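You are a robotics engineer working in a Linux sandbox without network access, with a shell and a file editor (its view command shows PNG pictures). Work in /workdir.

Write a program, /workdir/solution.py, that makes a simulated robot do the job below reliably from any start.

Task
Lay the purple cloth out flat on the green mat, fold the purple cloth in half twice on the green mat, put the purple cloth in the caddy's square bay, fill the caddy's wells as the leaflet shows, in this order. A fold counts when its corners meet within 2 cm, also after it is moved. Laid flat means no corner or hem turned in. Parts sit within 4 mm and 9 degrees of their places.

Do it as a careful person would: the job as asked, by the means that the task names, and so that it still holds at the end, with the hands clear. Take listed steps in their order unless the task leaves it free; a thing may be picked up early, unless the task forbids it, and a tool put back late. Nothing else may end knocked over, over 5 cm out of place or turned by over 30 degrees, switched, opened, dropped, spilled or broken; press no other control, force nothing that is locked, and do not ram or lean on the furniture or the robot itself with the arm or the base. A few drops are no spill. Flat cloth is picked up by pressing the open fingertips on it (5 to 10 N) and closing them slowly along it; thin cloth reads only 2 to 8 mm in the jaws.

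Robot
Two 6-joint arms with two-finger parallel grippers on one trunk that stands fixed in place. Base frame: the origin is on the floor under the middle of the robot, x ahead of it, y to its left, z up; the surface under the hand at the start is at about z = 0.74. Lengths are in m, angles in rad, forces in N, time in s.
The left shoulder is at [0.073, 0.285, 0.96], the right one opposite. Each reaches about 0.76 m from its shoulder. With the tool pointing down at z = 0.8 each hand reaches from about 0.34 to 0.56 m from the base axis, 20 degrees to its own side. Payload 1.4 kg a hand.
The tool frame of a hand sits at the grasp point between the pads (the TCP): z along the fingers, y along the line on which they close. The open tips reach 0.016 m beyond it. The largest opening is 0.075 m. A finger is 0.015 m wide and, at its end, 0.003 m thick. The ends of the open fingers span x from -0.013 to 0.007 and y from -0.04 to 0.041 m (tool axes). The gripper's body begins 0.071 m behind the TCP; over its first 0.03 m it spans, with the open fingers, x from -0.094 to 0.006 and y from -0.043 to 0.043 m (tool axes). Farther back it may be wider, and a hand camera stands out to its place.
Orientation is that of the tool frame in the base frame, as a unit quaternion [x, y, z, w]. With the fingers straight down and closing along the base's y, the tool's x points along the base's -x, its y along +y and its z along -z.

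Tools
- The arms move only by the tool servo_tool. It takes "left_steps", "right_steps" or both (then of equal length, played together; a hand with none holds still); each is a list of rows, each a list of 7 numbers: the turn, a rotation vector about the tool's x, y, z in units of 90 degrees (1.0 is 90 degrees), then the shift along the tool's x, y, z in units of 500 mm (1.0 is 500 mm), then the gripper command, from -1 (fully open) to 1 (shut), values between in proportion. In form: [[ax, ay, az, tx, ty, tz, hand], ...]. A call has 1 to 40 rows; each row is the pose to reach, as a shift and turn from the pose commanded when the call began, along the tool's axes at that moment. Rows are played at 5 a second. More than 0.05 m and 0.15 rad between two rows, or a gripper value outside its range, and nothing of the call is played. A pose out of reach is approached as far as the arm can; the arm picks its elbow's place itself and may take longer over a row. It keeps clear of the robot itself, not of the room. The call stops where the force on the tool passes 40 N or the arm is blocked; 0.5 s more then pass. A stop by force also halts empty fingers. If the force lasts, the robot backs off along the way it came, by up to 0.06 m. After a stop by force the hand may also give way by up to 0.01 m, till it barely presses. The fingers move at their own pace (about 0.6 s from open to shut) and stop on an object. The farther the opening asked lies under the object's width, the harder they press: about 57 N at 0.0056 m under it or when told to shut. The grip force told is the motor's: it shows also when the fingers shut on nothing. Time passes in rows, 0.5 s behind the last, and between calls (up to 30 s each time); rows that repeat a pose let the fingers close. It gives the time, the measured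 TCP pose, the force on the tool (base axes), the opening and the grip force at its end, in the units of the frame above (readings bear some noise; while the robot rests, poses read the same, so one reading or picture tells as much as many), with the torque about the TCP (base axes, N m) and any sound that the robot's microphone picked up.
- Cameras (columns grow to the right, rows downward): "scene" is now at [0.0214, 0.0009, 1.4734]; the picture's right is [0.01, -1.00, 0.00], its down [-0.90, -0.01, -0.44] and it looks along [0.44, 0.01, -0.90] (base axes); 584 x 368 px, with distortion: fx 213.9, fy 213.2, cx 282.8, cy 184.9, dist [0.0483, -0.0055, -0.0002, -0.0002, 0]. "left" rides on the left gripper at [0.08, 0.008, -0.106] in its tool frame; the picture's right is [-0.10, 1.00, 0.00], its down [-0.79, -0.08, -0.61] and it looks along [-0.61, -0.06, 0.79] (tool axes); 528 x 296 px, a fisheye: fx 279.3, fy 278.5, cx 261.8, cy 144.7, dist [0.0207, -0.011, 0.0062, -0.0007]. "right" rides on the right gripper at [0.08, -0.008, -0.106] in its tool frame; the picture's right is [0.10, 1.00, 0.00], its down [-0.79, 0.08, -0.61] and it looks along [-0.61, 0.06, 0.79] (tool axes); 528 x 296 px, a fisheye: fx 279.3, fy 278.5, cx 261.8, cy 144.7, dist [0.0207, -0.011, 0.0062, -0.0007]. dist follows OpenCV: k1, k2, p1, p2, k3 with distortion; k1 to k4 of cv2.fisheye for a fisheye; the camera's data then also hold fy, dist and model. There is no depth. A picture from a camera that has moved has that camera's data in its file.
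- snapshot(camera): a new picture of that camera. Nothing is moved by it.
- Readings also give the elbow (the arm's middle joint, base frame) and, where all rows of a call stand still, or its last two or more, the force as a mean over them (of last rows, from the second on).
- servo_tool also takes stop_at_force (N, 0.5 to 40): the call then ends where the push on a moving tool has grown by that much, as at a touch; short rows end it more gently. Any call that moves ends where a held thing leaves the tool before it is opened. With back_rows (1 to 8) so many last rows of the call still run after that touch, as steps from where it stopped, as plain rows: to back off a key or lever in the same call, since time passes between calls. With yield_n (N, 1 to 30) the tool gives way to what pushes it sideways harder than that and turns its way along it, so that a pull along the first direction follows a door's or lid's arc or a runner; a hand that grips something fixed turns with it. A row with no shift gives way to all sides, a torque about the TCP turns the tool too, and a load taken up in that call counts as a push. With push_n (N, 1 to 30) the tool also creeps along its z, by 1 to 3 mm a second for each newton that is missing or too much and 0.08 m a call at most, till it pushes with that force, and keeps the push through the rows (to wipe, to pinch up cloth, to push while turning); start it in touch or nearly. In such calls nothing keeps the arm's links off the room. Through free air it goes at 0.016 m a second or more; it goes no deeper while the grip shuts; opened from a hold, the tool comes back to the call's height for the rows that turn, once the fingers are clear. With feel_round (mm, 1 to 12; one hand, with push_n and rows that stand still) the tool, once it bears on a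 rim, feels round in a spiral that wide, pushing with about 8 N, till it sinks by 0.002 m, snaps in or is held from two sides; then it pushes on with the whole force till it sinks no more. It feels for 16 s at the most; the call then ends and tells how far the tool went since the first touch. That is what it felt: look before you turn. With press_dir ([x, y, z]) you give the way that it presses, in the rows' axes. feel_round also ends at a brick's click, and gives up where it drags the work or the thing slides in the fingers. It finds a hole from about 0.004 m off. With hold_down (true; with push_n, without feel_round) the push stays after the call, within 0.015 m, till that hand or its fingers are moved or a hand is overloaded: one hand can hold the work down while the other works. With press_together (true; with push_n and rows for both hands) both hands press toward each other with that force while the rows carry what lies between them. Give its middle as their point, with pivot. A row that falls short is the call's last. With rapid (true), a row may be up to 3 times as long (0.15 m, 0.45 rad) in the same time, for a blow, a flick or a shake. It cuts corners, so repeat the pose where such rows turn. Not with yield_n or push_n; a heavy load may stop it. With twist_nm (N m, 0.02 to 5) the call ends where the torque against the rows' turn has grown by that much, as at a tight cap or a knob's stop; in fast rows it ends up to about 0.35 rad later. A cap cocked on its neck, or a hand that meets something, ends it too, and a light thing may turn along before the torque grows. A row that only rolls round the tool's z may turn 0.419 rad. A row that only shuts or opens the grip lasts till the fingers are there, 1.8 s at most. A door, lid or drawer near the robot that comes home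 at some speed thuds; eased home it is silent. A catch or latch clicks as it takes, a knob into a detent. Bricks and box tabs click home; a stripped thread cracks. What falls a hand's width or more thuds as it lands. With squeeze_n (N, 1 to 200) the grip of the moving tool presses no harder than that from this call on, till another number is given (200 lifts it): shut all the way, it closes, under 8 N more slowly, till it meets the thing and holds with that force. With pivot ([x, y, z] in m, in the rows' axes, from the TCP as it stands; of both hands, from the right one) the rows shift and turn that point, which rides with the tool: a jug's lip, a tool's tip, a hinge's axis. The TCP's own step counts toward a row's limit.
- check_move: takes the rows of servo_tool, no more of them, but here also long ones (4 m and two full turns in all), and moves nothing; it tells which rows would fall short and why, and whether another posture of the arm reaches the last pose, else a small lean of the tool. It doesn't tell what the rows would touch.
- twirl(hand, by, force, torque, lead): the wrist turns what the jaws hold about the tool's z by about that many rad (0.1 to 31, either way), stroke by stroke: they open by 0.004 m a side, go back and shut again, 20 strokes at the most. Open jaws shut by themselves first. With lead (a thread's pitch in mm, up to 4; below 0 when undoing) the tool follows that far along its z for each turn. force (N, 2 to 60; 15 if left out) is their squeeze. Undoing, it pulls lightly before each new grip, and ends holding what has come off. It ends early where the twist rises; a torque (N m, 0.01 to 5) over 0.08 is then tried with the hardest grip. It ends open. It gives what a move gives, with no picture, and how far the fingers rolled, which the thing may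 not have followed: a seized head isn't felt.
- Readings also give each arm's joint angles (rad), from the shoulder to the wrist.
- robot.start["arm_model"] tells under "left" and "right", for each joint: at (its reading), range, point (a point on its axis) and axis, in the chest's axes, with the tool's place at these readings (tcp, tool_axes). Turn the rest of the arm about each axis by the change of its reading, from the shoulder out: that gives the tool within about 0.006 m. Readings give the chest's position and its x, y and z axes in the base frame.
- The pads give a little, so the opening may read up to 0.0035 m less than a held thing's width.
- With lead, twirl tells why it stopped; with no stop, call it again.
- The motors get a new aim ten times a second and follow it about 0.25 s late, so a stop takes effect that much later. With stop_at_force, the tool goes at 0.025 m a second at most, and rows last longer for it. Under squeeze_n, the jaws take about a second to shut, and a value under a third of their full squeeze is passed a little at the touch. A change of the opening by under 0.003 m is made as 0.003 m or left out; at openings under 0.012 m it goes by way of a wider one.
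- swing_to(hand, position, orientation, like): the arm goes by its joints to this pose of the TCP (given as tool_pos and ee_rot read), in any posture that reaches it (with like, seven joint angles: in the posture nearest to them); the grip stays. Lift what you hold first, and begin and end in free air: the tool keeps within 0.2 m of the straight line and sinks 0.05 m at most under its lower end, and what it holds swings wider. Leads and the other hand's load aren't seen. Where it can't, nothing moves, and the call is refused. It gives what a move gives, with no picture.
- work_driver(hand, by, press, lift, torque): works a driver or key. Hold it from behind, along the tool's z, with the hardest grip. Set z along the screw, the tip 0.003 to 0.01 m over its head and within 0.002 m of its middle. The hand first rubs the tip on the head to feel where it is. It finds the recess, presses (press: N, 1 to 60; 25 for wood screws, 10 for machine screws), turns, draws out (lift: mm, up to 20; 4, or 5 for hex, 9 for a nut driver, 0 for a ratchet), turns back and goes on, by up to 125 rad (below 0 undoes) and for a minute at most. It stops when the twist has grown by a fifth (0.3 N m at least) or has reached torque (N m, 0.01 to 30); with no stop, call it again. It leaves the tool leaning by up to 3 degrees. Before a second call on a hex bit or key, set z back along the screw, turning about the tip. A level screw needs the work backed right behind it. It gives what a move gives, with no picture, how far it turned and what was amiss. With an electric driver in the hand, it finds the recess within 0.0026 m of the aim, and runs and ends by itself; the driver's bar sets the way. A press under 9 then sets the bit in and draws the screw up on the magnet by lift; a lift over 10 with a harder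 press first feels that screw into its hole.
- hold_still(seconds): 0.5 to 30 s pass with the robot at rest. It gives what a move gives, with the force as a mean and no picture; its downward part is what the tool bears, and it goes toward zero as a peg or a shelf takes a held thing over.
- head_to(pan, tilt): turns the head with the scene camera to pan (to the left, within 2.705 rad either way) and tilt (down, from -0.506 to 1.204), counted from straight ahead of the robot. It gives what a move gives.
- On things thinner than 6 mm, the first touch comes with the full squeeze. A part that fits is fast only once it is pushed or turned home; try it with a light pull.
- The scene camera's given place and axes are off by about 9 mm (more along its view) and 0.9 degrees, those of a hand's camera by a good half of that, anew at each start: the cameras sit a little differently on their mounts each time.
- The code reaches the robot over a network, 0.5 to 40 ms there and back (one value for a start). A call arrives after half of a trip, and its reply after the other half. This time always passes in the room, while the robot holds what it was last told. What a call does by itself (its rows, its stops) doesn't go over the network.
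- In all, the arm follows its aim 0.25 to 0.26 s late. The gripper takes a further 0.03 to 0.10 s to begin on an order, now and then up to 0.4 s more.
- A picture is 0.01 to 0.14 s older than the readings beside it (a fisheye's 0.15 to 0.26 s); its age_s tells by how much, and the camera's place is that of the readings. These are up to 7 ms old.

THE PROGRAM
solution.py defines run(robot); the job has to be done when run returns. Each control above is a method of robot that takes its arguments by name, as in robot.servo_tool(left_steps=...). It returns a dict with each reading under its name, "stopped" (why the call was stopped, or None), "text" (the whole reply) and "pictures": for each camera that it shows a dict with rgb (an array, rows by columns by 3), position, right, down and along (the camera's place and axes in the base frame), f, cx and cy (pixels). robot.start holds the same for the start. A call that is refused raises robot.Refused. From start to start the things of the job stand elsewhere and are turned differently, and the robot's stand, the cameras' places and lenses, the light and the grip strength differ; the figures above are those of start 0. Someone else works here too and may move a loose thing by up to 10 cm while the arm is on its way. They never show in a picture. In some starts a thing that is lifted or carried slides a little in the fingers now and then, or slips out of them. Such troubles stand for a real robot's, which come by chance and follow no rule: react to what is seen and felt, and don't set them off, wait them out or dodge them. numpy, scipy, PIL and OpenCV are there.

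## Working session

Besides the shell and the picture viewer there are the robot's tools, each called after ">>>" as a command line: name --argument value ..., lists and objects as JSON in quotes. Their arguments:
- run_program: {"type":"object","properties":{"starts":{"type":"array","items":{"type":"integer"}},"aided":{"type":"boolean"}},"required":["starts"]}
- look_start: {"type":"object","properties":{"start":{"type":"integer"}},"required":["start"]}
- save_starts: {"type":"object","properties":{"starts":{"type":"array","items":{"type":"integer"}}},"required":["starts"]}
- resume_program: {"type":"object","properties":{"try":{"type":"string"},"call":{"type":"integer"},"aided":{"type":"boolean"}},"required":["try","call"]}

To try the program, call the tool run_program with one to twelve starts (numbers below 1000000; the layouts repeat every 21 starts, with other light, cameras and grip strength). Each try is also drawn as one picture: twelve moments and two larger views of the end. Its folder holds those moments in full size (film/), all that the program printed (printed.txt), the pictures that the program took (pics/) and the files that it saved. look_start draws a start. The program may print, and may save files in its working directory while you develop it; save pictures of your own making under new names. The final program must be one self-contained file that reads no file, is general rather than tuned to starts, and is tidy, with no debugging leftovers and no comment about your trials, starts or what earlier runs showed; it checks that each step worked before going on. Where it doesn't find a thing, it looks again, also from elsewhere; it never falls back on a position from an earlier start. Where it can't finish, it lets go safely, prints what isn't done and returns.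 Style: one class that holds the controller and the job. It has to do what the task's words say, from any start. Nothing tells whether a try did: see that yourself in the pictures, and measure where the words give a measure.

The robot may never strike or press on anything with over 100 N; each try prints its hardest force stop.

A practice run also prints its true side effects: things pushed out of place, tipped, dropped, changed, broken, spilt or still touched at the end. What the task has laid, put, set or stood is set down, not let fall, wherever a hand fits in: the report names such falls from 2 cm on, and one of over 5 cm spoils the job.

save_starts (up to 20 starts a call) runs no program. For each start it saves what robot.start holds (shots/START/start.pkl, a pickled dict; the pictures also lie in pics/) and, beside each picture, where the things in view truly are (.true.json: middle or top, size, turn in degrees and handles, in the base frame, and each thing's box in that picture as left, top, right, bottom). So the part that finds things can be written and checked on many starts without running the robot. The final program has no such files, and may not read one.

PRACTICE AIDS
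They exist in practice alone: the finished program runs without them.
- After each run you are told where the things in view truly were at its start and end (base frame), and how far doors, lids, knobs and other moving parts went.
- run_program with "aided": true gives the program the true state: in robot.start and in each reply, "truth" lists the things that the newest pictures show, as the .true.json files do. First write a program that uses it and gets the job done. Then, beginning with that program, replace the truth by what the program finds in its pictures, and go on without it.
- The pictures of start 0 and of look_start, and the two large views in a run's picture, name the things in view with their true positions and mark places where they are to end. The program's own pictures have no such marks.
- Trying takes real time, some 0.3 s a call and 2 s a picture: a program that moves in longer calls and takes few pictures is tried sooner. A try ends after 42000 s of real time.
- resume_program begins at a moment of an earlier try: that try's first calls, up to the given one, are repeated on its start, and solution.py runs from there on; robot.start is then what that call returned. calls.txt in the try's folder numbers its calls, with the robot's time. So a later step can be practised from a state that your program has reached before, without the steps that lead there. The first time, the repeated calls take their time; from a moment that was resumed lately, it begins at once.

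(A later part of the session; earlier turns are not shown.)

```bash
cd /workdir && head -c 29000 src/p4_cloth.py
```

```text
    # ---- Handling the cloth ------------------------------------------------------------
    def survey_cloth(self):
        """The cloth's outline as the head sees it with the hands out of the way."""
        self.park()
        for pan in (0.0, 0.5, -0.5):
            shape = cloth_shape(self.scene(pan), self.mat, np.arange(-0.36, 0.36, 0.002),
                                np.arange(-0.72, 0.4, 0.002), CLOTH_Z)
            if shape is not None and shape.area > 0.005:
                return shape
        raise Trouble("the purple cloth is not to be seen")

    def hover(self, goals, opening, rise=0.06):
        """Brings the hands over their poses from above."""
        self.rise(*goals, z=0.86)
        self.swing({hand: self.reach(hand, at_height(tip, 0.9), axes) for hand, (tip, axes) in goals.items()},
                   dict.fromkeys(goals, opening))
        self.follow({hand: [(tip + rise * UP, axes)] for hand, (tip, axes) in goals.items()}, adapt=True)

    def touch_down(self, goals, force, clear):
        """Lines the fingertips up `clear` over their poses, and sets them down with this force."""
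        above = {hand: (tip + clear * UP, axes) for hand, (tip, axes) in goals.items()}
        self.follow({hand: [pose] for hand, pose in above.items()}, 0.012)
        self.settle({hand: pose[0] for hand, pose in above.items()}, 0.002)
        self.follow({hand: [pose] for hand, pose in goals.items()}, 0.01)
        if force:
            self.press(goals, force)

    def plan_bite(self, hand, edge, closing, depth, tilt, flipped, best_lean=0.0):
        """The pose with one fingertip beside the cloth's edge and the other this deep on it, leaning only sideways."""
        options = []
        for lean, swivel in product(np.arange(-0.8, 0.96, 0.05), (0, 0.15, -0.15, 0.3, -0.3)):
            axes = jaw_axes(closing + swivel, tilt, lean, flipped)
            inner = at_height(edge + depth * towards(closing), MAT_Z + 0.005 * abs(axes[2, 0]) + np.tan(tilt) * (depth + OUTSIDE) / 2)
            options.append((abs(lean - best_lean) + 1.5 * abs(swivel), [(inner - (depth + OUTSIDE) / 2 * towards(closing + swivel), axes)]))
        return self.choose(hand, options, (depth + OUTSIDE) / np.cos(tilt))[0][0]

    def bite(self, goals, closing, depth, lead=0.012):
        """Pins the cloth with the inner fingertips and slowly brings the outer ones up to them. Gives the pinned spots.

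        The soft arms are led into the cloth by `lead`, so that the outer fingertips slide and the inner ones stay.
        """
        self.grip(dict.fromkeys(goals, depth + OUTSIDE))
        self.touch_down(goals, 7.0, 0.018)
        pinned = {}
        for _ in range(3):
            shares = np.r_[np.linspace(0, 1, 2 + int(max(map(self.width, goals)) / 0.007)), 1]
            commands = {}
            for hand in goals:
                tip, axes = self.pose(hand)
                slide = self.width(hand) / 2 * axes[:, 1] * np.sign(axes[:, 1] @ towards(closing))
                pinned.setdefault(hand, tip + slide)
                point, axes, _ = forward(hand, self.command[hand])
                commands[hand] = [inverse(hand, (point + share * slide * [1, 1, 0] + lead * towards(closing), axes))[0] for share in shares]
            if self.play(commands, {hand: self.width(hand) * (1 - shares) for hand in goals}, squeeze_n=20):
                break
            self.opening.update({hand: self.width(hand) for hand in goals})
            self.press(goals)
        self.grip(dict.fromkeys(goals, 0.0), squeeze_n=200)
        return pinned

    def left_behind(self, hand, edge, closing, depth):
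        """Whether a layer of the cloth still lies on the mat between `edge` and this depth."""
        view = self.look(hand)
        pixels = project(view, grid((*edge[:2], closing), np.linspace(depth / 2, depth, 8), np.linspace(-0.008, 0.008, 5), CLOTH_Z))
        return (sample(view.purple, pixels) * (1 - sample(view.hidden, pixels, 1))).mean() > 0.4

    def holds_cloth(self, hand):
        return self.opening[hand] == 0 and self.width(hand) > 0.0008

    def carry(self, routes, step=0.02):
        done = self.follow(routes, step, adapt=True)
        if not all(self.holds_cloth(hand) for hand in routes):
            raise Trouble("the cloth slipped out of the fingers")
        if not done and any(np.linalg.norm(self.pose(hand)[0] - route[-1][0]) > 0.04 for hand, route in routes.items()):
            raise Trouble("an arm was held up while it carried the cloth")

    def put_down_cloth(self):
        """Lays whatever the hands still hold of the cloth out on the mat and lets go."""
        holding = [hand for hand in SIDE if self.holds_cloth(hand)]
        empty = [hand for hand in SIDE if hand not in holding]
        if empty:
            self.grip({hand: max(0.03, self.opening[hand]) for hand in empty})
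            self.park(*empty)
        if holding:
            routes = {}
            for hand in holding:
                tip, axes = self.pose(hand)
                y = 0.12 * SIDE[hand] * (len(holding) - 1)
                stops = [[0.1, y, tip[2]], [-0.12, y, 0.765]] if tip[2] > 0.82 else [local(at_height(tip, 0.76), self.sheet)]
                routes[hand] = [(place(stop, self.sheet), axes) for stop in stops]
            self.follow(routes, 0.02, adapt=True)
            self.grip({hand: 0.03 for hand in holding}, 3)
            self.park(*holding)

    @contextmanager
    def handling_cloth(self):
        """Frees the hands if the step within fails, so that another can be tried."""
        try:
            yield
        except Trouble as trouble:
            print(f"Trying again, as {trouble}.")
            self.put_down_cloth()

    # ---- Laying the cloth flat ---------------------------------------------------------
    def touchdown(self, sheet):
        """The farthest place (x and y in `sheet`) from which the hands can start to draw the hanging cloth down."""
        spots = np.array(list(product(np.arange(0, 0.221, 0.005), (0, -0.02, -0.04, 0.02, 0.04), [0])))
        fine = local(place(spots, sheet), self.mat)[:, 0] < np.where(spots[:, 1] < 0, 0.19, 0.235)
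        for hand, side in SIDE.items():
            fine &= np.linalg.norm((place(spots + [0.018, 0.138 * side, 0], sheet) - arm_base(hand))[:, :2], axis=1) < 0.775
        return spots[np.argmax(fine + np.minimum(spots[:, 0], 0.19) + 0.1 * spots[:, 0] - 0.3 * np.abs(spots[:, 1])), :2]

    def best_place(self, half, strains):
        """The frame on the mat, for a cloth of these half sides, at which the strains that it gives are least."""
        frames = [np.r_[place([x, y, 0], self.mat)[:2], self.mat[2] + yaw]
                  for x, y, yaw in product(np.linspace(-0.11, 0.11, 21), np.linspace(-0.055, 0.055, 11), np.linspace(-0.3, 0.3, 7))
                  if (np.abs(about_z(yaw)[:2, :2]) @ half + np.abs([x, y])).max() < MAT_HALF - 0.0145]
        return min(frames, key=lambda frame: np.sum(np.maximum(strains(frame), 0) ** 2) + 0.05 * np.sum((frame - self.mat) ** 2))

    def sheet_strains(self, frame):
        """What makes it hard for the arms to lay the open cloth here, and to take it up again."""
        near = {hand: place([-0.15, 0.15 * side, 0], frame) for hand, side in SIDE.items()}
        run_up, aside = self.touchdown(frame)
        return [0.21 - run_up, 8 * (0.17 - run_up), 0.5 * abs(aside), distance("right", near["right"]) - 0.48,
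                *(weight * (least - point[0]) for point in near.values() for weight, least in ((0.4, 0.3), (8, 0.2)))]

    def strip_strains(self, frame):
        """What makes it hard for the arms to lay the cloth here in the first fold, and to fold it again."""
        start = place([[-STRIP_START, -0.15, 0], [-STRIP_START, 0.15, 0]], frame)
        return [10 * (0.195 - start[:, 0].min()), 5 * (-0.24 - local(start, self.mat)[:, 0].min()),
                2 * (distance("left", place([0, -0.14, 0], frame)) - 0.43), distance("right", place([0, -0.14, 0], frame)) - 0.55]

    def lies_open(self, shape):
        """Whether the cloth lies in one layer, with its near hem stretched out."""
        seen = cloth_box(shape, self.sheet[2])[2]
        return shape.area > 0.82 * CLOTH_SIDE ** 2 and np.linalg.norm(seen[1] - seen[0]) > 0.9 * CLOTH_SIDE

    def lies_flat(self, shape):
        corners = cloth_box(shape, self.sheet[2])[2]
        sides = np.linalg.norm(corners - np.roll(corners, 1, 0), axis=1)
        diagonals = np.linalg.norm(corners[:2] - corners[2:], axis=1) / np.sqrt(2)
        # A corner under the robot's shoulder plate is seen cut off.
        least = 0.915 if corners[:, 0].min() > 0.195 else 0.88
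        return (min(*sides, *diagonals) > least * CLOTH_SIDE and shape.area > 0.9 * CLOTH_SIDE ** 2
                and np.abs(local(corners, self.mat)[:, :2]).max() < MAT_HALF)

    def draw_away(self, shape):
        """Pulls the open cloth by a far corner till the near one is clear of the robot's body. Gives its outline."""
        for _ in range(2):
            sheet, _, seen = cloth_box(shape, self.sheet[2])
            side, near, far = min((1, seen[1], seen[2]), (-1, seen[0], seen[3]), key=lambda entry: entry[1][0])
            lacking = np.interp(abs(near[1]), *NEAREST_CORNER) - near[0]
            if lacking < 0:
                break
            edge, closing = far + 0.012 * unit(near - far), sheet[2] - side * np.pi / 2
            hand, shift = min(SIDE, key=lambda hand: distance(hand, edge)), min(lacking + 0.035, 0.085) * towards(sheet[2] - 0.1 * side)
            goal = {hand: self.plan_bite(hand, edge, closing, CORNER_BITE, 0.1, better_flipped(hand, (edge, closing)))}
            self.hover(goal, FULL_OPENING)
            pinned, axes = self.bite(goal, closing, CORNER_BITE)[hand], goal[hand][1]
            self.carry({hand: [(pinned + 0.015 * UP, axes), (pinned + 0.008 * UP + shift, axes)]}, 0.012)
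            self.grip({hand: 0.025}, 2)
            shape = self.survey_cloth()
        return shape

    def choose_hem(self, shape):
        """The corners, for the right and the left hand, that most likely end one free hem."""
        options = []
        for pair in combinations(shape.corners, 2):
            right, left = sorted(pair, key=lambda corner: corner.point @ towards(self.mat[2] + 2.0))
            length = np.linalg.norm(right.point - left.point)
            if abs(length / CLOTH_SIDE - 0.96) < 0.1 and max(distance("right", right.point), distance("left", left.point)) < 0.72:
                shadow = hem_shadow(shape.view, right.point, left.point)
                height = RAISED_Z if shadow > 0.28 else CLOTH_Z
                options.append((shadow - 2 * (right.share + left.share),
                                {"right": corner_at(right, height), "left": corner_at(left, height)}))
        if not options:
            raise Trouble("no free hem of the cloth is to be seen")
        return max(options, key=lambda option: option[0])[1]

    def inspect_corner(self, hand, corner):
        """The corner as the hand sees it from over the cloth, where it stands out against the table."""
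        sight = towards(heading(corner.point - corner.eye)) + 0.7 * corner.outward
        roll = np.clip(wrap(heading(sight) - bearing(hand, corner.point)), -1.4, 1.4)
        self.rise(hand)
        self.swing({hand: self.viewpoint(hand, corner.point, 0.24, roll)}, {hand: FULL_OPENING})
        return corner_near(self.look(hand), corner.point, corner.outward).point

    def plan_scoop(self, hand, point, inward, flipped):
        """The fingertips' way for slipping one finger under a raised corner."""
        options = []
        for swivel, tilt, lean, flip in product((0, -0.25, -0.5, 0.25), (0.7, 0.55, 0.85, 1.0), np.arange(-0.6, 0.61, 0.15), (0, 1)):
            way, end = towards(inward + swivel), point + (0.025 - 0.008 * abs(lean)) * towards(inward) + 0.01 * abs(lean) * UP
            axes = jaw_axes(inward + swivel, tilt, lean, flip)
            middle = 0.015 * axes[:, 1] * np.sign(axes[:, 1] @ way)
            poses = [(end - back * way + lift * UP + middle, axes) for back, lift in
                     ((0.036, 0.012), (0.036, -0.01), (0.008, -0.01), (0.006, 0.001))]
            room = self.clearance(poses[1], 0.03)[1]
            options.append((np.hypot(swivel, tilt - 0.7) + 2.5 * abs(lean) + 60 * max(0.015 - room, 0) + (flip != flipped), poses, flip))
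        return self.choose(hand, options, 0.03, room=(-1, 0.002))

    def plan_nip(self, hand, tip, closing, flipped):
        """The most upright pose in which the hand can come down on `tip`."""
        options = []
        for swivel, lean, aside, flip in product((0, 0.2, -0.2, 0.4, -0.4), np.arange(0, 1.1, 0.05), (0, 0.5, -0.5, 1, -1), (0, 1)):
            axes = turn(lean * towards(bearing(hand, tip) + aside - np.pi / 2)) @ jaw_axes(closing + swivel, 0, 0, flip)
            options.append((abs(swivel) + lean + abs(axes[2, 1]) + 0.3 * (flip != flipped), [(tip, axes), (tip + 0.05 * UP, axes)], flip))
        return self.choose(hand, options, 0.04)

    def scoop_corner(self, hand, poses):
        """Slips one finger under a corner that lies on other layers, higher or lower till the jaws hold that layer alone."""
        self.hover({hand: poses[0]}, 0.03, rise=0.03)
        self.look(hand)
        lift = 0
        for _ in range(3):
            self.follow({hand: poses[:1]}, 0.012)
            self.settle({hand: poses[0][0]}, 0.002)
            self.follow({hand: [(tip + lift * UP, axes) for tip, axes in poses[1:]]}, 0.006)
            self.grip({hand: 0.0}, 4, squeeze_n=200)
            if self.holds_cloth(hand) and self.width(hand) < 0.004:
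                return
            lift += 0.005 if self.holds_cloth(hand) else -0.004
            self.grip({hand: 0.03}, 3)
        self.follow({hand: poses[:1]}, 0.012)

    def nip_corner(self, hand, pose, raised):
        """Takes a corner from above, with the fingers centred on the cloth's tip if that stands up."""
        tip, axes = pose
        self.hover({hand: pose}, 0.042)
        view, offsets = self.look(hand), np.outer(np.arange(-0.03, 0.031, 0.001), unit(axes[:, 1] * [1, 1, 0]))
        across = sample(view.purple, project(view, tip + 0.01 * UP + offsets))
        if across.sum() < 6:
            raise Trouble("a corner of the cloth is not where it was expected")
        tip = tip + raised * across @ offsets / across.sum()
        self.touch_down({hand: (tip, axes)}, 0 if raised else 7.0, 0.028)
        self.grip({hand: 0.0}, 4, squeeze_n=200)

    def take_corner(self, hand, corner, facing):
        """Takes hold of a hem's corner. Gives the fingertips' offset from it, their spot on the hem and the hand's flip."""
        inward, closing, drawn_in = {"left": (-1.2, 0.2, 0.024), "right": (0.7, 0.5, -0.01)}[hand]
        point = self.inspect_corner(hand, corner)
        raised = point[2] > CLOTH_Z + 0.005
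        flipped = better_flipped(hand, (point, facing + closing), (place([-0.13, 0.14 * SIDE[hand], 0], self.sheet), self.sheet[2]))
        if raised and hand == "right":
            with suppress(Trouble):
                poses, flipped = self.plan_scoop(hand, point, facing + closing, flipped)
                self.scoop_corner(hand, poses)
                offset = self.pose(hand)[0] - point
        if not self.holds_cloth(hand):
            offset = (0.012 if raised else 0.017) * towards(facing + inward)
            tip = at_height(point + offset, RAISED_Z - 0.016 if raised else MAT_Z)
            poses, flipped = self.plan_nip(hand, tip, facing + closing, flipped)
            self.nip_corner(hand, poses[0], raised)
        if not self.holds_cloth(hand):
            raise Trouble(f"the {hand} hand missed its corner of the cloth")
        return offset, hem_spot(hand, offset + drawn_in * towards(facing), facing), flipped

    def carry_hem(self, hold, frame, stations, slack=-0.001):
        """Carries the hem's middle through stations: x and z in `frame`, the hands' tilt, and y if it is not 0."""
        routes = {hand: [(place([x, sum(y) - slack * SIDE[hand], z] + spot, frame), jaw_axes(frame[2], tilt, SPLAY * SIDE[hand], flipped))
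                         for x, z, tilt, *y in stations] for hand, (spot, flipped) in hold.items()}
        self.carry(routes)
        return {hand: route[-1][0] for hand, route in routes.items()}

    def make_room(self, pivot):
        """Leans the left hand, and swings its corner about the hem's other end, till the right arm can pass."""
        tip, axes = self.pose("left")
        line = towards(bearing("right", pivot))
        share = np.clip((0.21 - (tip - pivot) @ np.cross(UP, line)) / 0.08, 0, 1)
        if share > 0.2:
            goal = at_height(pivot + about_z(-0.16 * share) @ (tip - pivot) * 0.98, tip[2] + 0.03)
            self.carry({"left": [(tip + 0.025 * UP, axes), (goal, turn(-0.4 * share * line) @ axes)]})

    def take_free_hem(self, hem):
        """Takes the crumpled cloth by the ends of one hem. Gives how the hands hold it, and the hem's frame."""
        facing, hold, corners = heading(hem["left"].point - hem["right"].point) - np.pi / 2, {}, {}
        for hand in SIDE:
            offset, *hold[hand] = self.take_corner(hand, hem[hand], facing)
            if hand == "left":
                self.make_room(hem["right"].point)
            corners[hand] = self.pose(hand)[0] - offset
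        return hold, hem_frame(corners)

    def take_near_hem(self, shape):
        """Takes the open cloth by its near corners. Gives how the hands hold it, and the hem's frame."""
        seen = cloth_box(self.draw_away(shape), self.sheet[2])[2]
        corners = {"right": seen[0], "left": seen[1]}
        facing = hem_frame(corners)[2]
        flips = {hand: better_flipped(hand, (corners[hand], facing)) for hand in SIDE}

        def bites():
            return {hand: self.plan_bite(hand, corners[hand] - 0.011 * towards(facing + side * np.pi / 2),
                                         facing, CORNER_BITE, 0.1, flips[hand], SPLAY * side) for hand, side in SIDE.items()}

        self.hover(bites(), FULL_OPENING)
        corners = {hand: corner_near(self.look(hand), corners[hand], towards(facing + side * 0.75 * np.pi)).point
                   for hand, side in SIDE.items()}
        pinned = self.bite(bites(), facing, CORNER_BITE, 0.005)
        if not all(self.holds_cloth(hand) and self.width(hand) < 0.01 for hand in SIDE):
            raise Trouble("a corner of the cloth was missed or bunched up")
        spots = {hand: hem_spot(hand, pinned[hand] - corners[hand], facing) * [0, 1, 0] + [PLEAT[hand], 0, 0] for hand in SIDE}
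        return {hand: (spots[hand], flips[hand]) for hand in SIDE}, hem_frame(corners)

    def spread(self, hold, start):
        """Lifts the cloth by one hem till it hangs open, and draws it down onto the mat."""
        sheet = self.sheet
        start[2] = sheet[2] + wrap(start[2] - sheet[2])
        for gone, turned, z, tilt in ((0.15, 0.15, 0.86, 0.1), (0.5, 0.55, 0.97, 0.4), (1, 1, 1.07, 0.4)):
            self.carry_hem(hold, start + (sheet - start) * [gone, gone, turned], [(0, z, tilt)], 0.005)
        run_up, aside = self.touchdown(sheet)
        self.carry_hem(hold, sheet, [(run_up, 1.045, 0.8, aside)])
        self.reply = self.robot.hold_still(seconds=1.0)
        righting = np.interp(place([-0.15, -0.15, 0], sheet)[0], (0.26, 0.3), (0.6, 0.4))
        tips = self.carry_hem(hold, sheet, [(run_up - share * (run_up + 0.146), z, 0.8 - righting * share, aside * max(1 - share / 0.8, 0))
                                            for share, z in ((0.3, 0.995), (0.57, 0.94), (0.79, 0.87), (0.92, 0.81), (1, 0.753))])
        self.settle({hand: tip + 0.008 * SIDE[hand] * towards(sheet[2] + np.pi / 2) for hand, tip in tips.items()}, 0.003, 1)
        self.grip({hand: 0.03 for hand in SIDE}, 3)

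    # ---- Folding and stowing -----------------------------------------------------------
    def fold_first(self, hold, start):
        """Lifts the near hem, lays the hanging cloth down from its other hem and brings the hems together."""
        strip = self.best_place([0.085, 0.155], self.strip_strains)
        frame = np.r_[place([-STRIP_START, 0, 0], strip)[:2], strip[2]]
        self.carry_hem(hold, start, [(0, 0.8, 0.3)], 0.003)
        self.carry_hem(hold, frame, [(0.11, 1.05, 0.3), (0, 1.045, 0.3)])
        self.reply = self.robot.hold_still(seconds=1.0)
        self.carry_hem(hold, frame, [(0.115, 0.99, 0.2), (0.225, 0.935, 0.2), (0.235, 0.89, 0.2), (0.17, 0.86, 0.3)])
        hem = hem_frame({hand: outer_corner(self.look(hand), place([0.06, 0.15 * side, CLOTH_Z], frame), frame[2], side)
                         for hand, side in SIDE.items()})
        # The upper layer is laid to the left by half of what it gains as the inner one of the next fold.
        hold = {hand: (spot + [0, 0.012, 0], flipped) for hand, (spot, flipped) in hold.items()}
        stations = (0.165, 0.875, 0.25), (0.115, 0.848, 0.3), (0.068, 0.818, 0.4), (0.025, 0.778, 0.4), (0, 0.758, 0.4)
        self.settle(self.carry_hem(hold, hem, stations), 0.002, 2)
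        self.grip({hand: 0.025 for hand in SIDE}, 2)
        self.folds = 1

    def bite_strip(self, hand, shape):
        """Takes both layers at the strip's right end. Gives the bitten edge, the pinned spot, the near corners and the flip."""
        strip, _, seen = cloth_box(shape, self.mat[2])
        closing, ends = strip[2] + np.pi / 2, {}
        flipped = better_flipped(hand, ((seen[0] + seen[3]) / 2, closing), ((seen[1] + seen[2]) / 2, closing))
        for end, corner in (("left", seen[1]), ("right", seen[0])):
            self.hover({hand: (corner - 0.005 * towards(strip[2]), jaw_axes(closing, 0, 0, flipped))}, FULL_OPENING, rise=0.08)
            ends[end] = outer_corner(self.look(hand), at_height(corner, STRIP_Z), strip[2], SIDE[end])
        closing = heading(ends["left"] - ends["right"])
        edge = at_height(ends["right"] + STRIP_GRIP * towards(closing - np.pi / 2), CLOTH_Z)
        self.follow({hand: [(edge + 0.05 * UP, jaw_axes(closing, 0.1, 0, flipped))]}, adapt=True)
        edge = edge_near(self.look(hand), edge, closing)
        pose = self.plan_bite(hand, edge, closing, STRIP_BITE, 0.1, flipped)
        return edge, self.bite({hand: pose}, closing, STRIP_BITE, 0.021)[hand], ends, flipped

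    def tow_strip(self, hand, raised, end, move):
        """Draws the strip along by its raised end. Gives the frame of its other end, moved as that is seen to move."""
        (tip, axes), outlines = raised, []
        taut = tip - 0.066 * towards(end[2] + np.pi / 2) - 0.045 * UP
        for moved, route in ((0, []), (move, [(taut, axes), (taut + move, axes)])):
            self.carry({hand: route + [(tip + moved, about_z(0.3) @ axes)]}, 0.015)
            outlines.append(cloth_near(self.look(hand), place([0.075, -0.03, STRIP_Z], end) + moved, 0.13).edge)
        before = local(outlines[0], end)
        before = before[before[:, 1] > -0.06]
        return least_squares(lambda frame: cdist(place(before, frame), outlines[1]).min(1), end + move,
                             loss="soft_l1", f_scale=0.001, x_scale=[0.01, 0.01, 0.1]).x

    def plan_strip_move(self, strip):
        """The move over the mat that brings the strip's middle as near to the right arm as it needs it."""
        crease = place([[0, 0, 0], [0.08, 0, 0], [0.16, 0, 0]], strip)
        moves = [about_z(strip[2]) @ [-slope * length, -length, 0] for slope, length in product((0, 0.1, 0.2), np.arange(0.04, 0.25, 0.005))]
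        moves = [move for move in moves if (local(crease + move, self.mat)[:, :2] + MAT_HALF > [0.022, 0.018]).all()]
        return min([np.zeros(3)] + moves, key=lambda move: max(distance("right", crease[1] + move), 0.54) + 0.3 * np.linalg.norm(move))

    def fold_second(self, shape):
        """Lays the strip's right end over onto its left end, where the right hand will reach the fold."""
        hand = "left"
        edge, start, ends, flipped = self.bite_strip(hand, shape)
        strip = hem_frame(ends)
        end = np.r_[ends["left"][:2], strip[2]]
        first, span = local(start, end), 0.001 - 2 * local(start, strip)[1]

        def route():
            # It ends sideways, which draws the drooping corners out to their full length.
            return [(place(first + [aside, share * span, height], end), jaw_axes(end[2] + np.pi / 2, tilt, 0, flipped))
                    for aside, share, height, tilt in ((0, 0, 0.008, 0.1), (0, 0.135, 0.065, 0.1), (0, 0.31, 0.118, -0.05),
                                                       (0, 0.55, 0.134, -0.4), (-0.008, 0.8, 0.1, -0.85), (-0.026, 0.97, 0.055, -1.1),
                                                       (-0.014, 1.03, 0.026, -1.1), (0, 1.04, 0.018, -1.1))]

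        self.lift_layers(hand, route()[:3], edge, strip[2] + np.pi / 2, 0.024)
        move = self.plan_strip_move(strip)
        if move.any():
            end = self.tow_strip(hand, route()[2], end, move)
        self.folds = 2
        self.carry({hand: route()[3:]})
        self.settle({hand: route()[-1][0]}, 0.002, 2)
        self.slip_out(hand, 0.03)

    def slip_out(self, hand, opening):
        """Lets go of the cloth and draws the fingers back along themselves."""
        self.grip({hand: opening}, 3)
        tip, axes = self.pose(hand)
        self.follow({hand: [(tip - 0.04 * axes[:, 2], axes)]}, 0.015, adapt=True)

    def lift_layers(self, hand, route, edge, closing, depth):
        """Lifts the pinched layers along `route`, and lays them back if one of them stays on the mat."""
        self.carry({hand: route[1:]})
        if self.left_behind(hand, edge, closing, depth):
            self.carry({hand: route[-2::-1]})
            self.grip({hand: 0.03}, 3)
            raise Trouble("the fingers missed a layer of the cloth")

    def plan_towing(self, hand, middle, closing, depth=STACK_BITE):
        """The pose in which the hand takes the folded cloth's edge near its middle, and a route that keeps that edge level."""
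        bay, aside = np.r_[place(at_height(BAY_MIDDLE, 0), self.caddy)[:2], self.caddy[2]], 0
        if hand == "left":
            end, oversteer, heights = [-0.07, 0.225, 0], 0, ((0.225, 0.26), (0.76, 0.768))
        else:
            end, oversteer = [0, -0.054, 0], 0.5 * (distance(hand, bay) < 0.6)
            heights = (-0.055, -0.025, 0.02, 0.11, 0.25), (0.77, 0.82, 0.858, 0.86, 0.772)
        lean = np.interp(max(distance(hand, middle), distance(hand, place(end, bay))), (0.45, 0.61), (0, 0.55))
        flipped = better_flipped(hand, (middle, closing), (place(end, bay), bay[2] + np.pi / 2))
        for _ in range(2):
            edge, goal = middle + aside * towards(closing - np.pi / 2), np.add(end, [aside, 0, 0])
            pose = self.plan_bite(hand, edge, closing, depth, STACK_TILT, flipped, lean)
            # Leaning fingers bear on the raised fold short of their tips, and it is to trail from its balance point.
            aside = STOW_ASIDE - 0.018 * pose[1][:, 2] @ towards(closing - np.pi / 2) / pose[1][2, 2]
        square = about_z(-closing - wrap(heading(pose[1][:, 1]) - closing, np.pi)) @ pose[1]
        grips = [(abs(roll) + tilt + 25 * lift, lift, about_x(roll) @ about_y(tilt) @ square)
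                 for roll, tilt, lift in product(np.arange(-0.8, 0.81, 0.04), (-0.1, 0.05, 0.2, 0.35), (0, 0.006, 0.012, 0.018))]
        return pose, [self.choose(hand, [(cost, [(place([x, y, np.interp(y, *heights) + lift], bay), about_z(bay[2] + trailing) @ axes)])
                                         for cost, lift, axes in grips], STOW_OPENING, room=(-1, 0.008))[0][0]
                      for x, y, trailing in towing_track(local(edge + depth * towards(closing), bay), closing - bay[2], goal, oversteer)]

    def stow(self, shape):
        """Draws the folded cloth by its closed edge into the bay, or first to where the right hand reaches it."""
        stack, size, _ = cloth_box(shape, self.mat[2])
        edge = place([0, -size[1] / 2, STACK_Z], stack)
        hand = "left"
        with suppress(Trouble):
            self.plan_towing("right", edge, stack[2] + np.pi / 2)
            hand = "right"
        self.swing({hand: self.viewpoint(hand, edge, 0.28)}, {hand: FULL_OPENING})
        seen = cloth_box(cloth_near(self.look(hand), at_height(stack, STACK_Z), 0.15), stack[2])[2]
        edge, closing = (seen[0] + seen[3]) / 2, heading(seen[3] - seen[0]) + np.pi / 2
        depth = STACK_BITE
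        for tries_left in (2, 1, 0):
            self.hover({hand: self.plan_towing(hand, edge, closing, depth)[0]}, FULL_OPENING)
            pose, route = self.plan_towing(hand, edge_near(self.look(hand), edge, closing), closing, depth)
            pinned = self.bite({hand: pose}, closing, depth, 0.018)[hand]
            # Jaws that hold fewer or more than the four layers would draw them apart.
            if 0.0058 < self.width(hand) < 0.0105 or not tries_left:
                break
            depth += 0.005 * np.sign(0.008 - self.width(h
```

```bash
cd /workdir && tail -c 2100 src/p4_cloth.py && cat src/p6_job.py src/tail.py && cat mk.sh dd.sh d3.sh && ls dev | tr '\n' ' '
```

```text
< 0.0105 or not tries_left:
                break
            depth += 0.005 * np.sign(0.008 - self.width(hand))
            self.slip_out(hand, 0.03)
        self.carry({hand: [(at_height(pinned, 0.765), pose[1])] + route}, 0.015)
        self.settle({hand: route[-1][0]}, 0.003, 1)
        self.slip_out(hand, STOW_OPENING)

    def looks_folded(self, shape):
        """Whether the outline is that of the cloth after the folds that were made."""
        size = cloth_box(shape, self.mat[2])[1]
        return (self.folds > 0 and np.abs(size - [0.165, 0.3 if self.folds == 1 else 0.165]).max() < 0.035
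                and shape.area > (0.9 - 0.1 * self.folds) * size.prod())

    def lies_in_bay(self, shape):
        return np.abs(local(shape.middle, self.caddy)[:2] - BAY_MIDDLE).max() < 0.03

    def lay_flat(self):
        """Spreads the cloth till it is seen to lie flat on the mat. Gives its outline."""
        for _ in range(7):
            shape = self.survey_cloth()
            if self.lies_flat(shape):
                return shape
            with self.handling_cloth():
                self.spread(*self.take_near_hem(shape) if self.lies_open(shape) else self.take_free_hem(self.choose_hem(shape)))
        raise Trouble("the cloth could not be laid flat")

    def pack_cloth(self):
        """Lays, folds and stows the cloth, each time going on from the state in which it is seen."""
        shape = self.lay_flat()
        for _ in range(10):
            if self.folds == 2 and self.lies_in_bay(shape):
                return
            if not self.looks_folded(shape):
                self.folds = 0
                if not self.lies_open(shape):
                    shape = self.lay_flat()
            with self.handling_cloth():
                if self.folds == 0:
                    self.fold_first(*self.take_near_hem(shape))
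                elif self.folds == 1:
                    self.fold_second(shape)
                else:
                    self.stow(shape)
            shape = self.survey_cloth()
        raise Trouble("the cloth could not be folded and stowed")


    # ---- The job -----------------------------------------------------------------------
    def get_bearings(self):
        self.park()
        self.find_mat()
        for hand in SIDE:
            self.calibrate(hand)
            self.park(hand)
        self.survey_table()
        self.sheet = self.best_place([CLOTH_SIDE / 2] * 2, self.sheet_strains)

    def let_go(self):
        """Sets down whatever the hands still hold, and takes them out of the way."""
        for part in list(self.held):
            tip, axes = self.carrying_pose(part, spot_under(part, self.poses[part]), self.pose("right")[1])
            self.rise("right")
            self.follow({"right": [(at_height(tip, 0.9), axes), (tip, axes)]}, 0.015, adapt=True)
            self.release_part(part)
        self.put_down_cloth()

    def work(self):
        """Does the steps in their order, and says which of them are not done."""
        steps = [(self.get_bearings, "finding the things"), (self.pack_cloth, "folding and stowing the cloth"),
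                 (self.fill_wells, "filling the wells")]
        try:
            while steps:
                steps[0][0]()
                del steps[0]
        except (Trouble, self.robot.Refused) as trouble:
            print(f"Not done: {', '.join(name for _, name in steps)} ({trouble}).")
        with suppress(Trouble, self.robot.Refused):
            self.let_go()


def run(robot):
    Packer(robot).work()
#!/bin/bash
# usage: mk.sh [experiment file]
cd /workdir
if [ -n "$1" ]; then cat src/p*.py dev/devtools.py "$@" > solution.py; else cat src/p*.py src/tail.py > solution.py; fi
python3 -m py_compile solution.py
python3 dev/lint.py
#!/bin/bash
cd /workdir; for d in $(ls -dt runs/*_start* | head -$(( $1>14?14:$1 )) | tac); do echo -n "${d:5:3}s${d#*start} "; grep -v "MARK\|^cad" $d/dbg.txt | tr '\n' ';' | cut -c1-${2:-300}; done; date +%T
#!/bin/bash
cd /workdir; python3 - "$@" <<'P'
import sys,glob,os,re
for d in sorted(glob.glob('runs/*_start*'),key=os.path.getmtime)[-int(sys.argv[1]):]:
    t=open(d+'/dbg.txt').read().replace('the ','').replace(' bottle',''); a,_,b=t.partition('PARTS')
    a=';'.join(l.strip() for l in a.split('\n') if l.strip() and not re.match('cad|WRONG|MARK',l))
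    dips=len(re.findall(r'^n\d+\(',b,re.M))
    b=';'.join(l.strip() for l in b.split('\n') if l.strip() and not re.match(r'cad|WRONG|#|l\d|n\d|-?\d|OK|CADDY',l))
    print(d[5:].replace('_start','s'),a[:620],'|| dips',dips,b[:330].replace('MARK end ','@'))
P
L.py base.py ca.py cl.py count.txt devtools.py e1.py e10.py e11.py e12.py e13.py e14.py e15.py e16.py e2.py e20.py e21.py e22.py e23.py e24.py e25.py e26.py e27.py e28.py e29.py e3.py e30.py e31.py e32.py e33.py e34.py e35.py e36.py e4.py e40.py e41.py e42.py e43.py e44.py e45.py e46.py e47.py e48.py e49.py e5.py e50.py e51.py e52.py e53.py e54.py e55.py e56.py e57.py e58.py e59.py e6.py e60.py e61.py e62.py e63.py e64.py e65.py e66.py e67.py e68.py e69.py e7.py e70.py e71.py e72.py e8.py e9.py ed.py em.py fing.py fing2.py full.py geo.py half.py kin0.py lag.py lay.py lib.py lint.py mont.py old_p4_cloth.txt p4_with_tugs.py.txt pa.py reg.py rows.npy run.txt show.py sight.pkl t1.py t10.py t11.py t12.py t13.py t14.py t15.py t16.py t2.py t20.py t21.py t22.py t23.py t24.py t25.py t26.py t27.py t28.py t29.py t3.py t30.py t31.py t32.py t33.py t34.py t35.py t36.py t37.py t38.py t39.py t4.py t40.py t41.py t42.py t43.py t44.py t45.py t46.py t47.py t5.py t50.py t51.py t52.py t53.py t54.py t55.py t56.py t57.py t58.py t59.py t6.py t60.py t61.py t62.py t63.py t64.py t65.py t66.py t67.py t68.py t69.py t7.py t70.py t71.py t72.py t73.py t74.py t75.py t76.py t77.py t78.py t79.py t8.py t80.py t81.py t82.py t83.py t84.py t85.py t86.py t87.py t88.py t89.py t9.py t90.py t91.py t92.py variant.txt vis.py x.py 
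```

```bash
cd /workdir && cat dev/cl.py dev/half.py dev/e60.py dev/e65.py dev/ed.py; ls runs | tail -30
```

```text
import glob
def M(j,x,y,z=.742): return place([x,y,z],j.mat)
def mm(j,P): return np.round(local(P,j.mat)*1e3).astype(int).tolist()
def rep(j,h,tag=''):
    R=j.pose(h)[1]
    D(tag,h,'tip',mm(j,j.pose(h)[0]),'w %.1f'%(1e3*j.width(h)),'F',j.reply[h+'_force'],'y_z %.2f x_z %.2f'%(R[2,1],R[2,0]),'n',j.robot.n)
def variant(): return eval(open('/workdir/dev/variant.txt').read())
def back(j,run,tag):
    restore(j,f'/workdir/runs/{run}/state_{tag}.pkl')
    for e in pickle.load(open(f'/workdir/runs/{run}/log.pkl','rb')): j.robot.truth.update({t['name']:t for t in e['truth'] or [] if 'cloth' not in t['name'] and t['name'] not in j.robot.truth})
def tc(j,tag):
    c=j.robot.truth['purple cloth']; P=np.round(local(c['own_corners'],true_mat(j))*1e3).astype(int)
    D(tag,P.tolist(),'open',c['lies_open'],'top',c['top_z']); return P
def hook(name,before=None,after=None):
    f=getattr(Packer,name)
    def g(j,*a,**k):
        if before: before(j,*a,**k)
        r=f(j,*a,**k)
        if after: after(j,r,*a,**k)
        return r
    setattr(Packer,name,g)
def who(): return [f.name for f in traceback.extract_stack() if f.name not in('g','<lambda>','who','look','scene','<dictcomp>','<listcomp>')][-1]
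hook('look',after=lambda j,v,h,*a,**k: keep(j,v,who()+' '+h[0]+str(j.robot.n)))
hook('scene',after=lambda j,v,*a,**k: keep(j,v,'scene'+str(j.robot.n)))
def nextv():
    V=variant(); n=int(open('/workdir/dev/count.txt').read()); open('/workdir/dev/count.txt','w').write(str(n+1)); D(V[n%len(V)].get('n',n)); return V[n%len(V)]
def gaps(j,tag):
    c=j.robot.truth['purple cloth']; P=np.round(local(c['own_corners'],true_mat(j))*1e3).astype(int)[:,:2]
    if tag=='f1': D(tag,'A-D',*(P[0]-P[3]),'B-C',*(P[1]-P[2]),'top',c['top_z'])
    else: D(tag,'C',*P[2],'A',*(P[0]-P[2]),'B',*(P[1]-P[2]),'D',*(P[3]-P[2]),'MAX',round(cdist(P,P).max()),'top',c['top_z'])
FULL=False
hook('plan_towing',after=lambda j,r,h,*a: setattr(j,'pt',h[0]+'%.1f'%r[0][1][2,0]))
hook('stow',after=lambda j,r,*a: D(j.pt))
_g=Packer.grip
def g2(j,o,*a,**k):
    r=_g(j,o,*a,**k); n=traceback.extract_stack()[-2].name
    if n in('scoop_corner','nip_corner') and 0 in o.values(): D(n[0]+'%.1f'%(1e3*j.width(list(o)[0])))
    return r
Packer.grip=g2
hook('bite',after=lambda j,r,g,*a,**k: D('w'+'/'.join('%.1f'%(1e3*j.width(h)) for h in g)))
def experiment(j):
    if j.reply['t']>1:
        V=nextv(); globals().update(V.get('G',{})); back(j,*V['at']); j.folds=V.get('folds',j.folds); lf=j.lay_flat; j.lay_flat=lambda: (setattr(j,'lay_flat',lf),j.survey_cloth())[1]
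    else: begin(j)
    j.pack_cloth(); D("C"+ii(local(TT(j)[2],j.caddy)[:2]-BAY_MIDDLE),j.robot.truth["purple cloth"]["top_z"])
    if FULL: D('PARTS'); mark(j,'parts'); j.fill_wells(); j.survey_cloth()
def step(j,t):
    j.snapshot('scene'); T=TT(j); T=T-T[2]
    if t: d=np.round(1e3*(T-j.T9)@about_z(j.mat[2])).astype(int); D(t,*['%d/%d'%tuple(d[i,:2]) for i in(0,1,3)])
    j.T9=T
hook('bite',before=lambda j,*a: j.folds==2 and step(j,''),after=lambda j,*a: j.folds==2 and step(j,'b'))
hook('slip_out',before=lambda j,h,o: o==STOW_OPENING and step(j,'t'))
import glob
def sub(*pairs):
    for a,b in zip(pairs[::2],pairs[1::2]):
        hit=[f for f in glob.glob('/workdir/src/*.py') if a in open(f).read()]
        if not hit: print('MISSING:',a[:70])
        for f in hit: s=open(f).read(); open(f,'w').write(s.replace(a,b))
def cut(a,z,b):
    hit=[f for f in glob.glob('/workdir/src/*.py') if a in open(f).read()]
    assert len(hit)==1,(a,hit); s=open(hit[0]).read(); i=s.index(a); k=s.index(z,i+1) if z else len(s)
    open(hit[0],'w').write(s[:i]+b+s[k:])
import re
def swap(name,new):
    for p in glob.glob('/workdir/src/*.py'):
        s=open(p).read(); m=re.search(r'^    def %s\(.*?(?=\n    def |\n    @|\n    # ----|\Z)'%name,s,re.S|re.M)
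        if m: open(p,'w').write(s[:m.start()]+new+s[m.end()+(0 if new else 1):]); return
    print('MISSING',name)
182_start206
182_start208
183_start194
184_start205
185_start206
186_start194
187_start205
188_start206
189_start194
190_start205
191_start206
192_start194
193_start205
194_start206
195_start194
196_start205
197_start194
198_start205
199_start208
199_start210
199_start212
199_start214
199_start215
199_start219
199_start220
199_start221
199_start223
199_start225
199_start226
199_start227
```

```bash
cd /workdir && ls -d runs/04[2-5]_* && for d in runs/043_*; do echo $d; cat $d/dbg.txt 2>/dev/null | tail -8 | cut -c1-220; done; grep -n "def gather" -A48 dev/old_p4_cloth.txt | cut -c1-190
```

```text
runs/042_start11
runs/043_start0
runs/043_start11
runs/043_start13
runs/043_start19
runs/043_start3
runs/043_start8
runs/044_start11
runs/044_start19
runs/044_start3
runs/044_start8
runs/045_start19
runs/043_start0
fold1 [[-83, -196, 750], [-116, 96, 753], [-112, 109, 745], [-94, -189, 745]] open 0.54 top 0.759
MARK fold1 103 t 190
w4.0
fold2 [[-85, -192, 750], [-87, -195, 756], [-87, -180, 763], [-95, -189, 745]] open 0.28 top 0.782
MARK fold2 128 t 226
w7.6
stow [[-41, -560, 753], [-38, -560, 759], [-39, -548, 767], [-38, -552, 748]] open 0.27 top 0.775
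MARK end 151 t 262
runs/043_start11
fold1 [[-137, -91, 752], [-147, 198, 753], [-143, 209, 745], [-137, -90, 746]] open 0.51 top 0.774
MARK fold1 103 t 183
w4.6
fold2 [[-143, -85, 751], [-124, -105, 755], [-111, -77, 774], [-137, -89, 746]] open 0.28 top 0.783
MARK fold2 130 t 221
w7.0
stow [[-70, -510, 781], [-49, -544, 755], [-36, -521, 777], [-57, -520, 748]] open 0.26 top 0.785
MARK end 153 t 260
runs/043_start13
MARK fold1 105 t 185
  ! 120 servo_tool stopped in row 3 (left hand): the held thing left the tool; the commanded pose is now the measured one []
w4.1
fold2 [[-164, -66, 749], [-159, -60, 762], [-149, -47, 767], [-165, -59, 744]] open 0.28 top 0.789
MARK fold2 133 t 238
w7.8
stow [[-53, -534, 755], [-44, -531, 768], [-33, -520, 773], [-52, -529, 748]] open 0.26 top 0.786
MARK end 156 t 277
runs/043_start19
MARK cal 39 t 63
w3.2
w2.6
laid 1 [[-152, -133, 744], [-80, 151, 747], [203, 78, 744], [133, -215, 744]] open 0.98 top 0.752
MARK laid 77 t 129
EXC Trouble('the cloth slipped out of the fingers') ['experiment:1430', 'fold_first:1283', 'carry_hem:1227', 'carry:1100']
MARK end 94 t 151
runs/043_start3
fold1 [[-173, -206, 750], [-196, 85, 753], [-197, 96, 745], [-186, -204, 745]] open 0.55 top 0.759
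MARK fold1 104 t 189
w5.0
fold2 [[-179, -197, 750], [-183, -188, 755], [-190, -170, 763], [-186, -204, 745]] open 0.29 top 0.784
MARK fold2 135 t 236
w6.8
stow [[-43, -532, 764], [-35, -526, 768], [79, -296, 753], [-37, -532, 757]] open 0.33 top 0.8
MARK end 159 t 281
runs/043_start8
fold1 [[-164, -211, 756], [-185, 84, 756], [-192, 98, 747], [-189, -201, 745]] open 0.56 top 0.761
MARK fold1 108 t 201
w4.1
fold2 [[-177, -189, 750], [-186, -206, 749], [-196, -186, 758], [-188, -200, 746]] open 0.29 top 0.782
MARK fold2 134 t 248
w7.1
stow [[-43, -534, 748], [-50, -551, 748], [-58, -530, 754], [-55, -488, 751]] open 0.3 top 0.796
MARK end 158 t 292
279:    def gather(self, hand, corner, way, axes):
280-        """Slides one fingertip along the mat under all layers at a corner, and shuts the other on them."""
281-        jaw = axes[:, 1] * np.sign(axes[:, 1] @ way)
282-        self.touch_down({hand: (at_height(corner, MAT_Z) - 0.007 * way + FULL_OPENING / 2 * jaw, axes)}, 3.0, 0.012)
283-        glide = (0.059 - 0.026 * jaw @ way) * way - (FULL_OPENING - 0.026) / 2 * jaw
284-        for shift, opening, rows in ((glide, 0.026, 10), (0.013 * jaw * [1, 1, 0.5], 0.0, 4)):
285-            point, axes, _ = forward(hand, self.command[hand])
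286-            shares = np.linspace(0, 1, rows + 1)[1:]
287-            self.play({hand: [inverse(hand, (point + share * shift, axes))[0] for share in shares]},
288-                      {hand: opening + (1 - shares) * (self.opening[hand] - opening)}, squeeze_n=200)
289-
290-    def stow(self, shape):
291-        """Takes the folded cloth by its four corners together and draws it down into the bay."""
292-        hand, (stack, _, seen) = "right", cloth_box(shape, self.mat[2])
293-        closing, bay = stack[2] + np.pi / 4, np.r_[place(at_height(BAY_MIDDLE, 0), self.caddy)[:2], self.caddy[2] + np.pi / 4]
294-        way, end = towards(closing), place([-0.068, 0, 0.762], bay)
295-        flipped = better_flipped(hand, (seen[0], closing), (end, bay[2]))
296-        axes = self.steady_axes(hand, seen[0] + 0.05 * way, jaw_axes(closing, 0.5, 0, flipped))
297-        self.hover({hand: (seen[0] + 0.026 * way, axes)}, FULL_OPENING, 0.07)
298-        corner = corner_near(self.look(hand), at_height(seen[0], 0.75), -way).point
299-        self.gather(hand, corner, way, axes)
300-        tip, upright = self.pose(hand)[0], jaw_axes(closing, 0.2, 0, flipped)
301-        self.lift_layers(hand, [(tip + 0.008 * UP, axes), (tip + 0.035 * way + 0.09 * UP, axes)], corner, closing, 0.055)
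302-        self.carry({hand: [(tip + 0.1 * way + 0.22 * UP, upright), (place([0.02, -0.28, 0.975], self.mat), upright),
303-                           (place([0.08, 0, 0.965], bay), jaw_axes(bay[2], 0.2, 0, flipped))]})
304-        self.look(hand)
305-        self.carry({hand: [(place([x, 0, z], bay), jaw_axes(bay[2], tilt, 0, flipped)) for x, z, tilt in
306-                           ((0.08, 0.925, 0.2), (0.015, 0.885, 0.3), (-0.045, 0.825, 0.4), (-0.068, 0.762, 0.4))]}, 0.015)
307-        self.settle({hand: end}, 0.003, 1)
308-        self.grip({hand: 0.035}, 3)
```

```bash
cd /workdir && for d in runs/167_* runs/181_*; do echo -n "${d:5:3}s${d#*start} "; grep -E "^(f1|f2|st|[0-9@]|.*MAX|.*A-D)" $d/dbg.txt | sed 's/top 0\.//' | head -4 | tr '\n' ';' | cut -c1-200; echo; done; cat dev/ca.py | head -40
```

```text
167s128 @79 open 0.99 s294;@115 A-3/10 B-2/3;@156 A-15/0 B-4/3 D8/4 M23;@176 A-16/-23 B-7/-6 D-6/-22 M28;

167s130 @81 open 1.0 s292;@118 A8/12 B1/8;@156 A-3/8 B0/10 D0/10 M10;@181 A-6/7 B-1/7 D1/7 M9;

167s131 @78 open 1.0 s295;@110 A3/14 B-1/7;@150 A-6/3 B-1/10 D8/14 M18;@174 A-11/-8 B0/8 D3/1 M19;

167s134 @79 open 0.99 s288;@112 A-8/8 B-4/3;@151 A-3/5 B-4/3 D2/-6 M12;@172 A-6/6 B-6/1 D2/-9 M17;

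167s135 @75 open 0.98 s287;@91 open 0.97 s283 NOTFLAT;@124 A-8/17 B5/7;@161 A-12/3 B3/3 D2/-1 M15;

167s136 @79 open 0.98 s287;@116 A3/8 B-2/5;@157 A6/8 B-1/4 D4/0 M10;@178 A7/8 B-1/-2 D2/-8 M17;

167s137 @80 open 1.0 s298;@110 A7/9 B3/6;@147 A-7/10 B1/7 D3/10 M12;@168 A-7/2 B4/12 D6/5 M15;

167s140 @78 open 1.0 s293;@111 A-14/14 B-6/8;@150 A-9/7 B-4/7 D8/1 M18;@172 A-11/1 B-3/3 D4/-4 M16;

167s142 @79 open 1.0 s298;@112 A-7/14 B3/4;@153 A-6/3 B2/4 D9/6 M15;@176 A6/5 B6/5 D16/3 M16;

167s143 @79 open 0.99 s291;@108 A-6/10 B-1/9;@145 A-7/13 B-2/13 D4/15 M16;@168 A-9/11 B-1/11 D2/9 M14;

167s145 @78 open 1.0 s293;@97 open 0.96 s285 NOTFLAT;@127 A1/9 B0/7;@166 A-21/6 B0/9 D0/4 M22;

167s146 @78 open 1.0 s297;@109 A6/10 B0/6;@144 A-5/9 B0/7 D1/10 M10;@166 A-14/-11 B-2/-1 D-6/-6 M18;

181s162 @77 open 1.0 s295;@109 A10/14 B3/10;@145 A-3/14 B4/14 D-3/16 M16;@177 A-13/15 B3/12 D-17/15 M23;

181s163 @78 open 1.0 s292;@110 A-8/16 B2/12;@147 A-16/1 B13/7 D8/2 M30;@173 A-14/6 B12/0 D7/-7 M27;

181s166 @74 open 1.0 s297;@89 open 0.9 s275 NOTFLAT;@122 A5/16 B7/16;@161 A-20/11 B12/20 D4/15 M33;

181s169 @80 open 1.0 s288;@108 A-2/14 B4/11;@138 A4/16 B9/5 D5/2 M16;@165 A-1/7 B4/0 D2/-9 M16;

181s170 @80 open 1.0 s292;@112 A-7/17 B0/11;@152 A-8/13 B7/13 D0/18 M18;@178 A-14/13 B5/9 D-6/11 M19;

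181s171 @78 open 1.0 s292;@110 A1/10 B-2/5;@150 A5/9 B-1/5 D2/1 M10;@183 A-6/6 B-6/5 D-10/-8 M15;

181s172 @77 open 1.0 s285;@112 A-1/20 B3/18;@151 A-3/10 B6/21 D6/23 M24;@181 A-7/15 B4/16 D2/22 M22;

181s173 @78 open 1.0 s292;@111 A2/19 B1/16;@149 A-14/-3 B7/14 D7/9 M27;@176 A-16/-7 B3/11 D-3/-2 M26;

181s174 @115 open 1.0 s293;@145 A4/13 B2/9;@178 A5/16 B2/8 D1/17 M17;@205 A-1/15 B-2/9 D0/14 M15;

181s175 @76 open 1.0 s293;@96 open 0.99 s290;@127 A5/21 B0/8;@166 A5/20 B1/11 D7/18 M21;

181s176 @79 open 0.99 s292;@112 A1/16 B2/11;@149 A2/17 B0/13 D0/19 M19;@174 A-5/15 B-1/13 D-5/17 M18;

181s180 @77 open 1.0 s286;@110 A1/13 B-1/7;@142 A-3/8 B0/4 D-3/-3 M11;@168 A-7/6 B0/2 D-8/-7 M13;

def TT(j): return mine(j,j.robot.truth['purple cloth']['own_corners'])
def gaps(j,tag=''):
    P=np.round(local(TT(j),j.mat)*1e3).astype(int)[:,:2]; f=lambda v:'%d/%d'%tuple(v)
    D(tag+('A%s B%s'%(f(P[0]-P[3]),f(P[1]-P[2])) if j.folds==1 else 'A%s B%s D%s M%d'%(f(P[0]-P[2]),f(P[1]-P[2]),f(P[3]-P[2]),round(cdist(P,P).max()))))
def _sc(j,s):
    keep(j,s.view,'Xc%d'%j.folds); n=j.robot.n; pickle.dump(state(j),open(f'state_{n}.pkl','wb')); z=cloth_box(s,j.mat[2])[1]; c=j.robot.truth['purple cloth']; T=TT(j)
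    if c['lies_open']>.6: D('@%d'%n,'open',c['lies_open'],'s%.0f'%(1e3*np.linalg.norm(T-np.roll(T,1,0),axis=1).min())+('' if j.lies_flat(s) else ' NOTFLAT'))
    elif j.folds: gaps(j,'@%d '%n+('' if j.looks_folded(s) else 'ODD%s%.2f '%(ii(z),s.area/z.prod())))
hook('survey_cloth',after=_sc)

def begin(j):
    j.park(); j.find_mat(); true_mat(j); TC(j)
    for h in SIDE: j.calibrate(h); j.park(h)
    j.survey_table(); j.sheet=j.best_place([.15,.15],j.sheet_strains)
def bayshot(j):
    h='right'; j.rise(h); j.swing({h:j.viewpoint(h,place([.02,.061,.76],j.caddy),.3)},{h:FULL_OPENING}); keep(j,j.look(h),'XBay')
    D('C'+ii(local(TT(j)[2],j.caddy)[:2]-BAY_MIDDLE),'top',j.robot.truth['purple cloth']['top_z'])
def _t0(j,*a): j.snapshot('left'); j.T0=TT(j)
def _t1(j,r,h,raised,end,shift):
    T=TT(j); a=local(j.T0,end); b=local(T,r); D('tow%.0f'%(1e3*np.linalg.norm(shift))+ii(local(at_height(r,0),end)[:2])+'%.0fdeg'%np.degrees(r[2]-end[2]))
hook('tow_strip',before=_t0,after=_t1)
```

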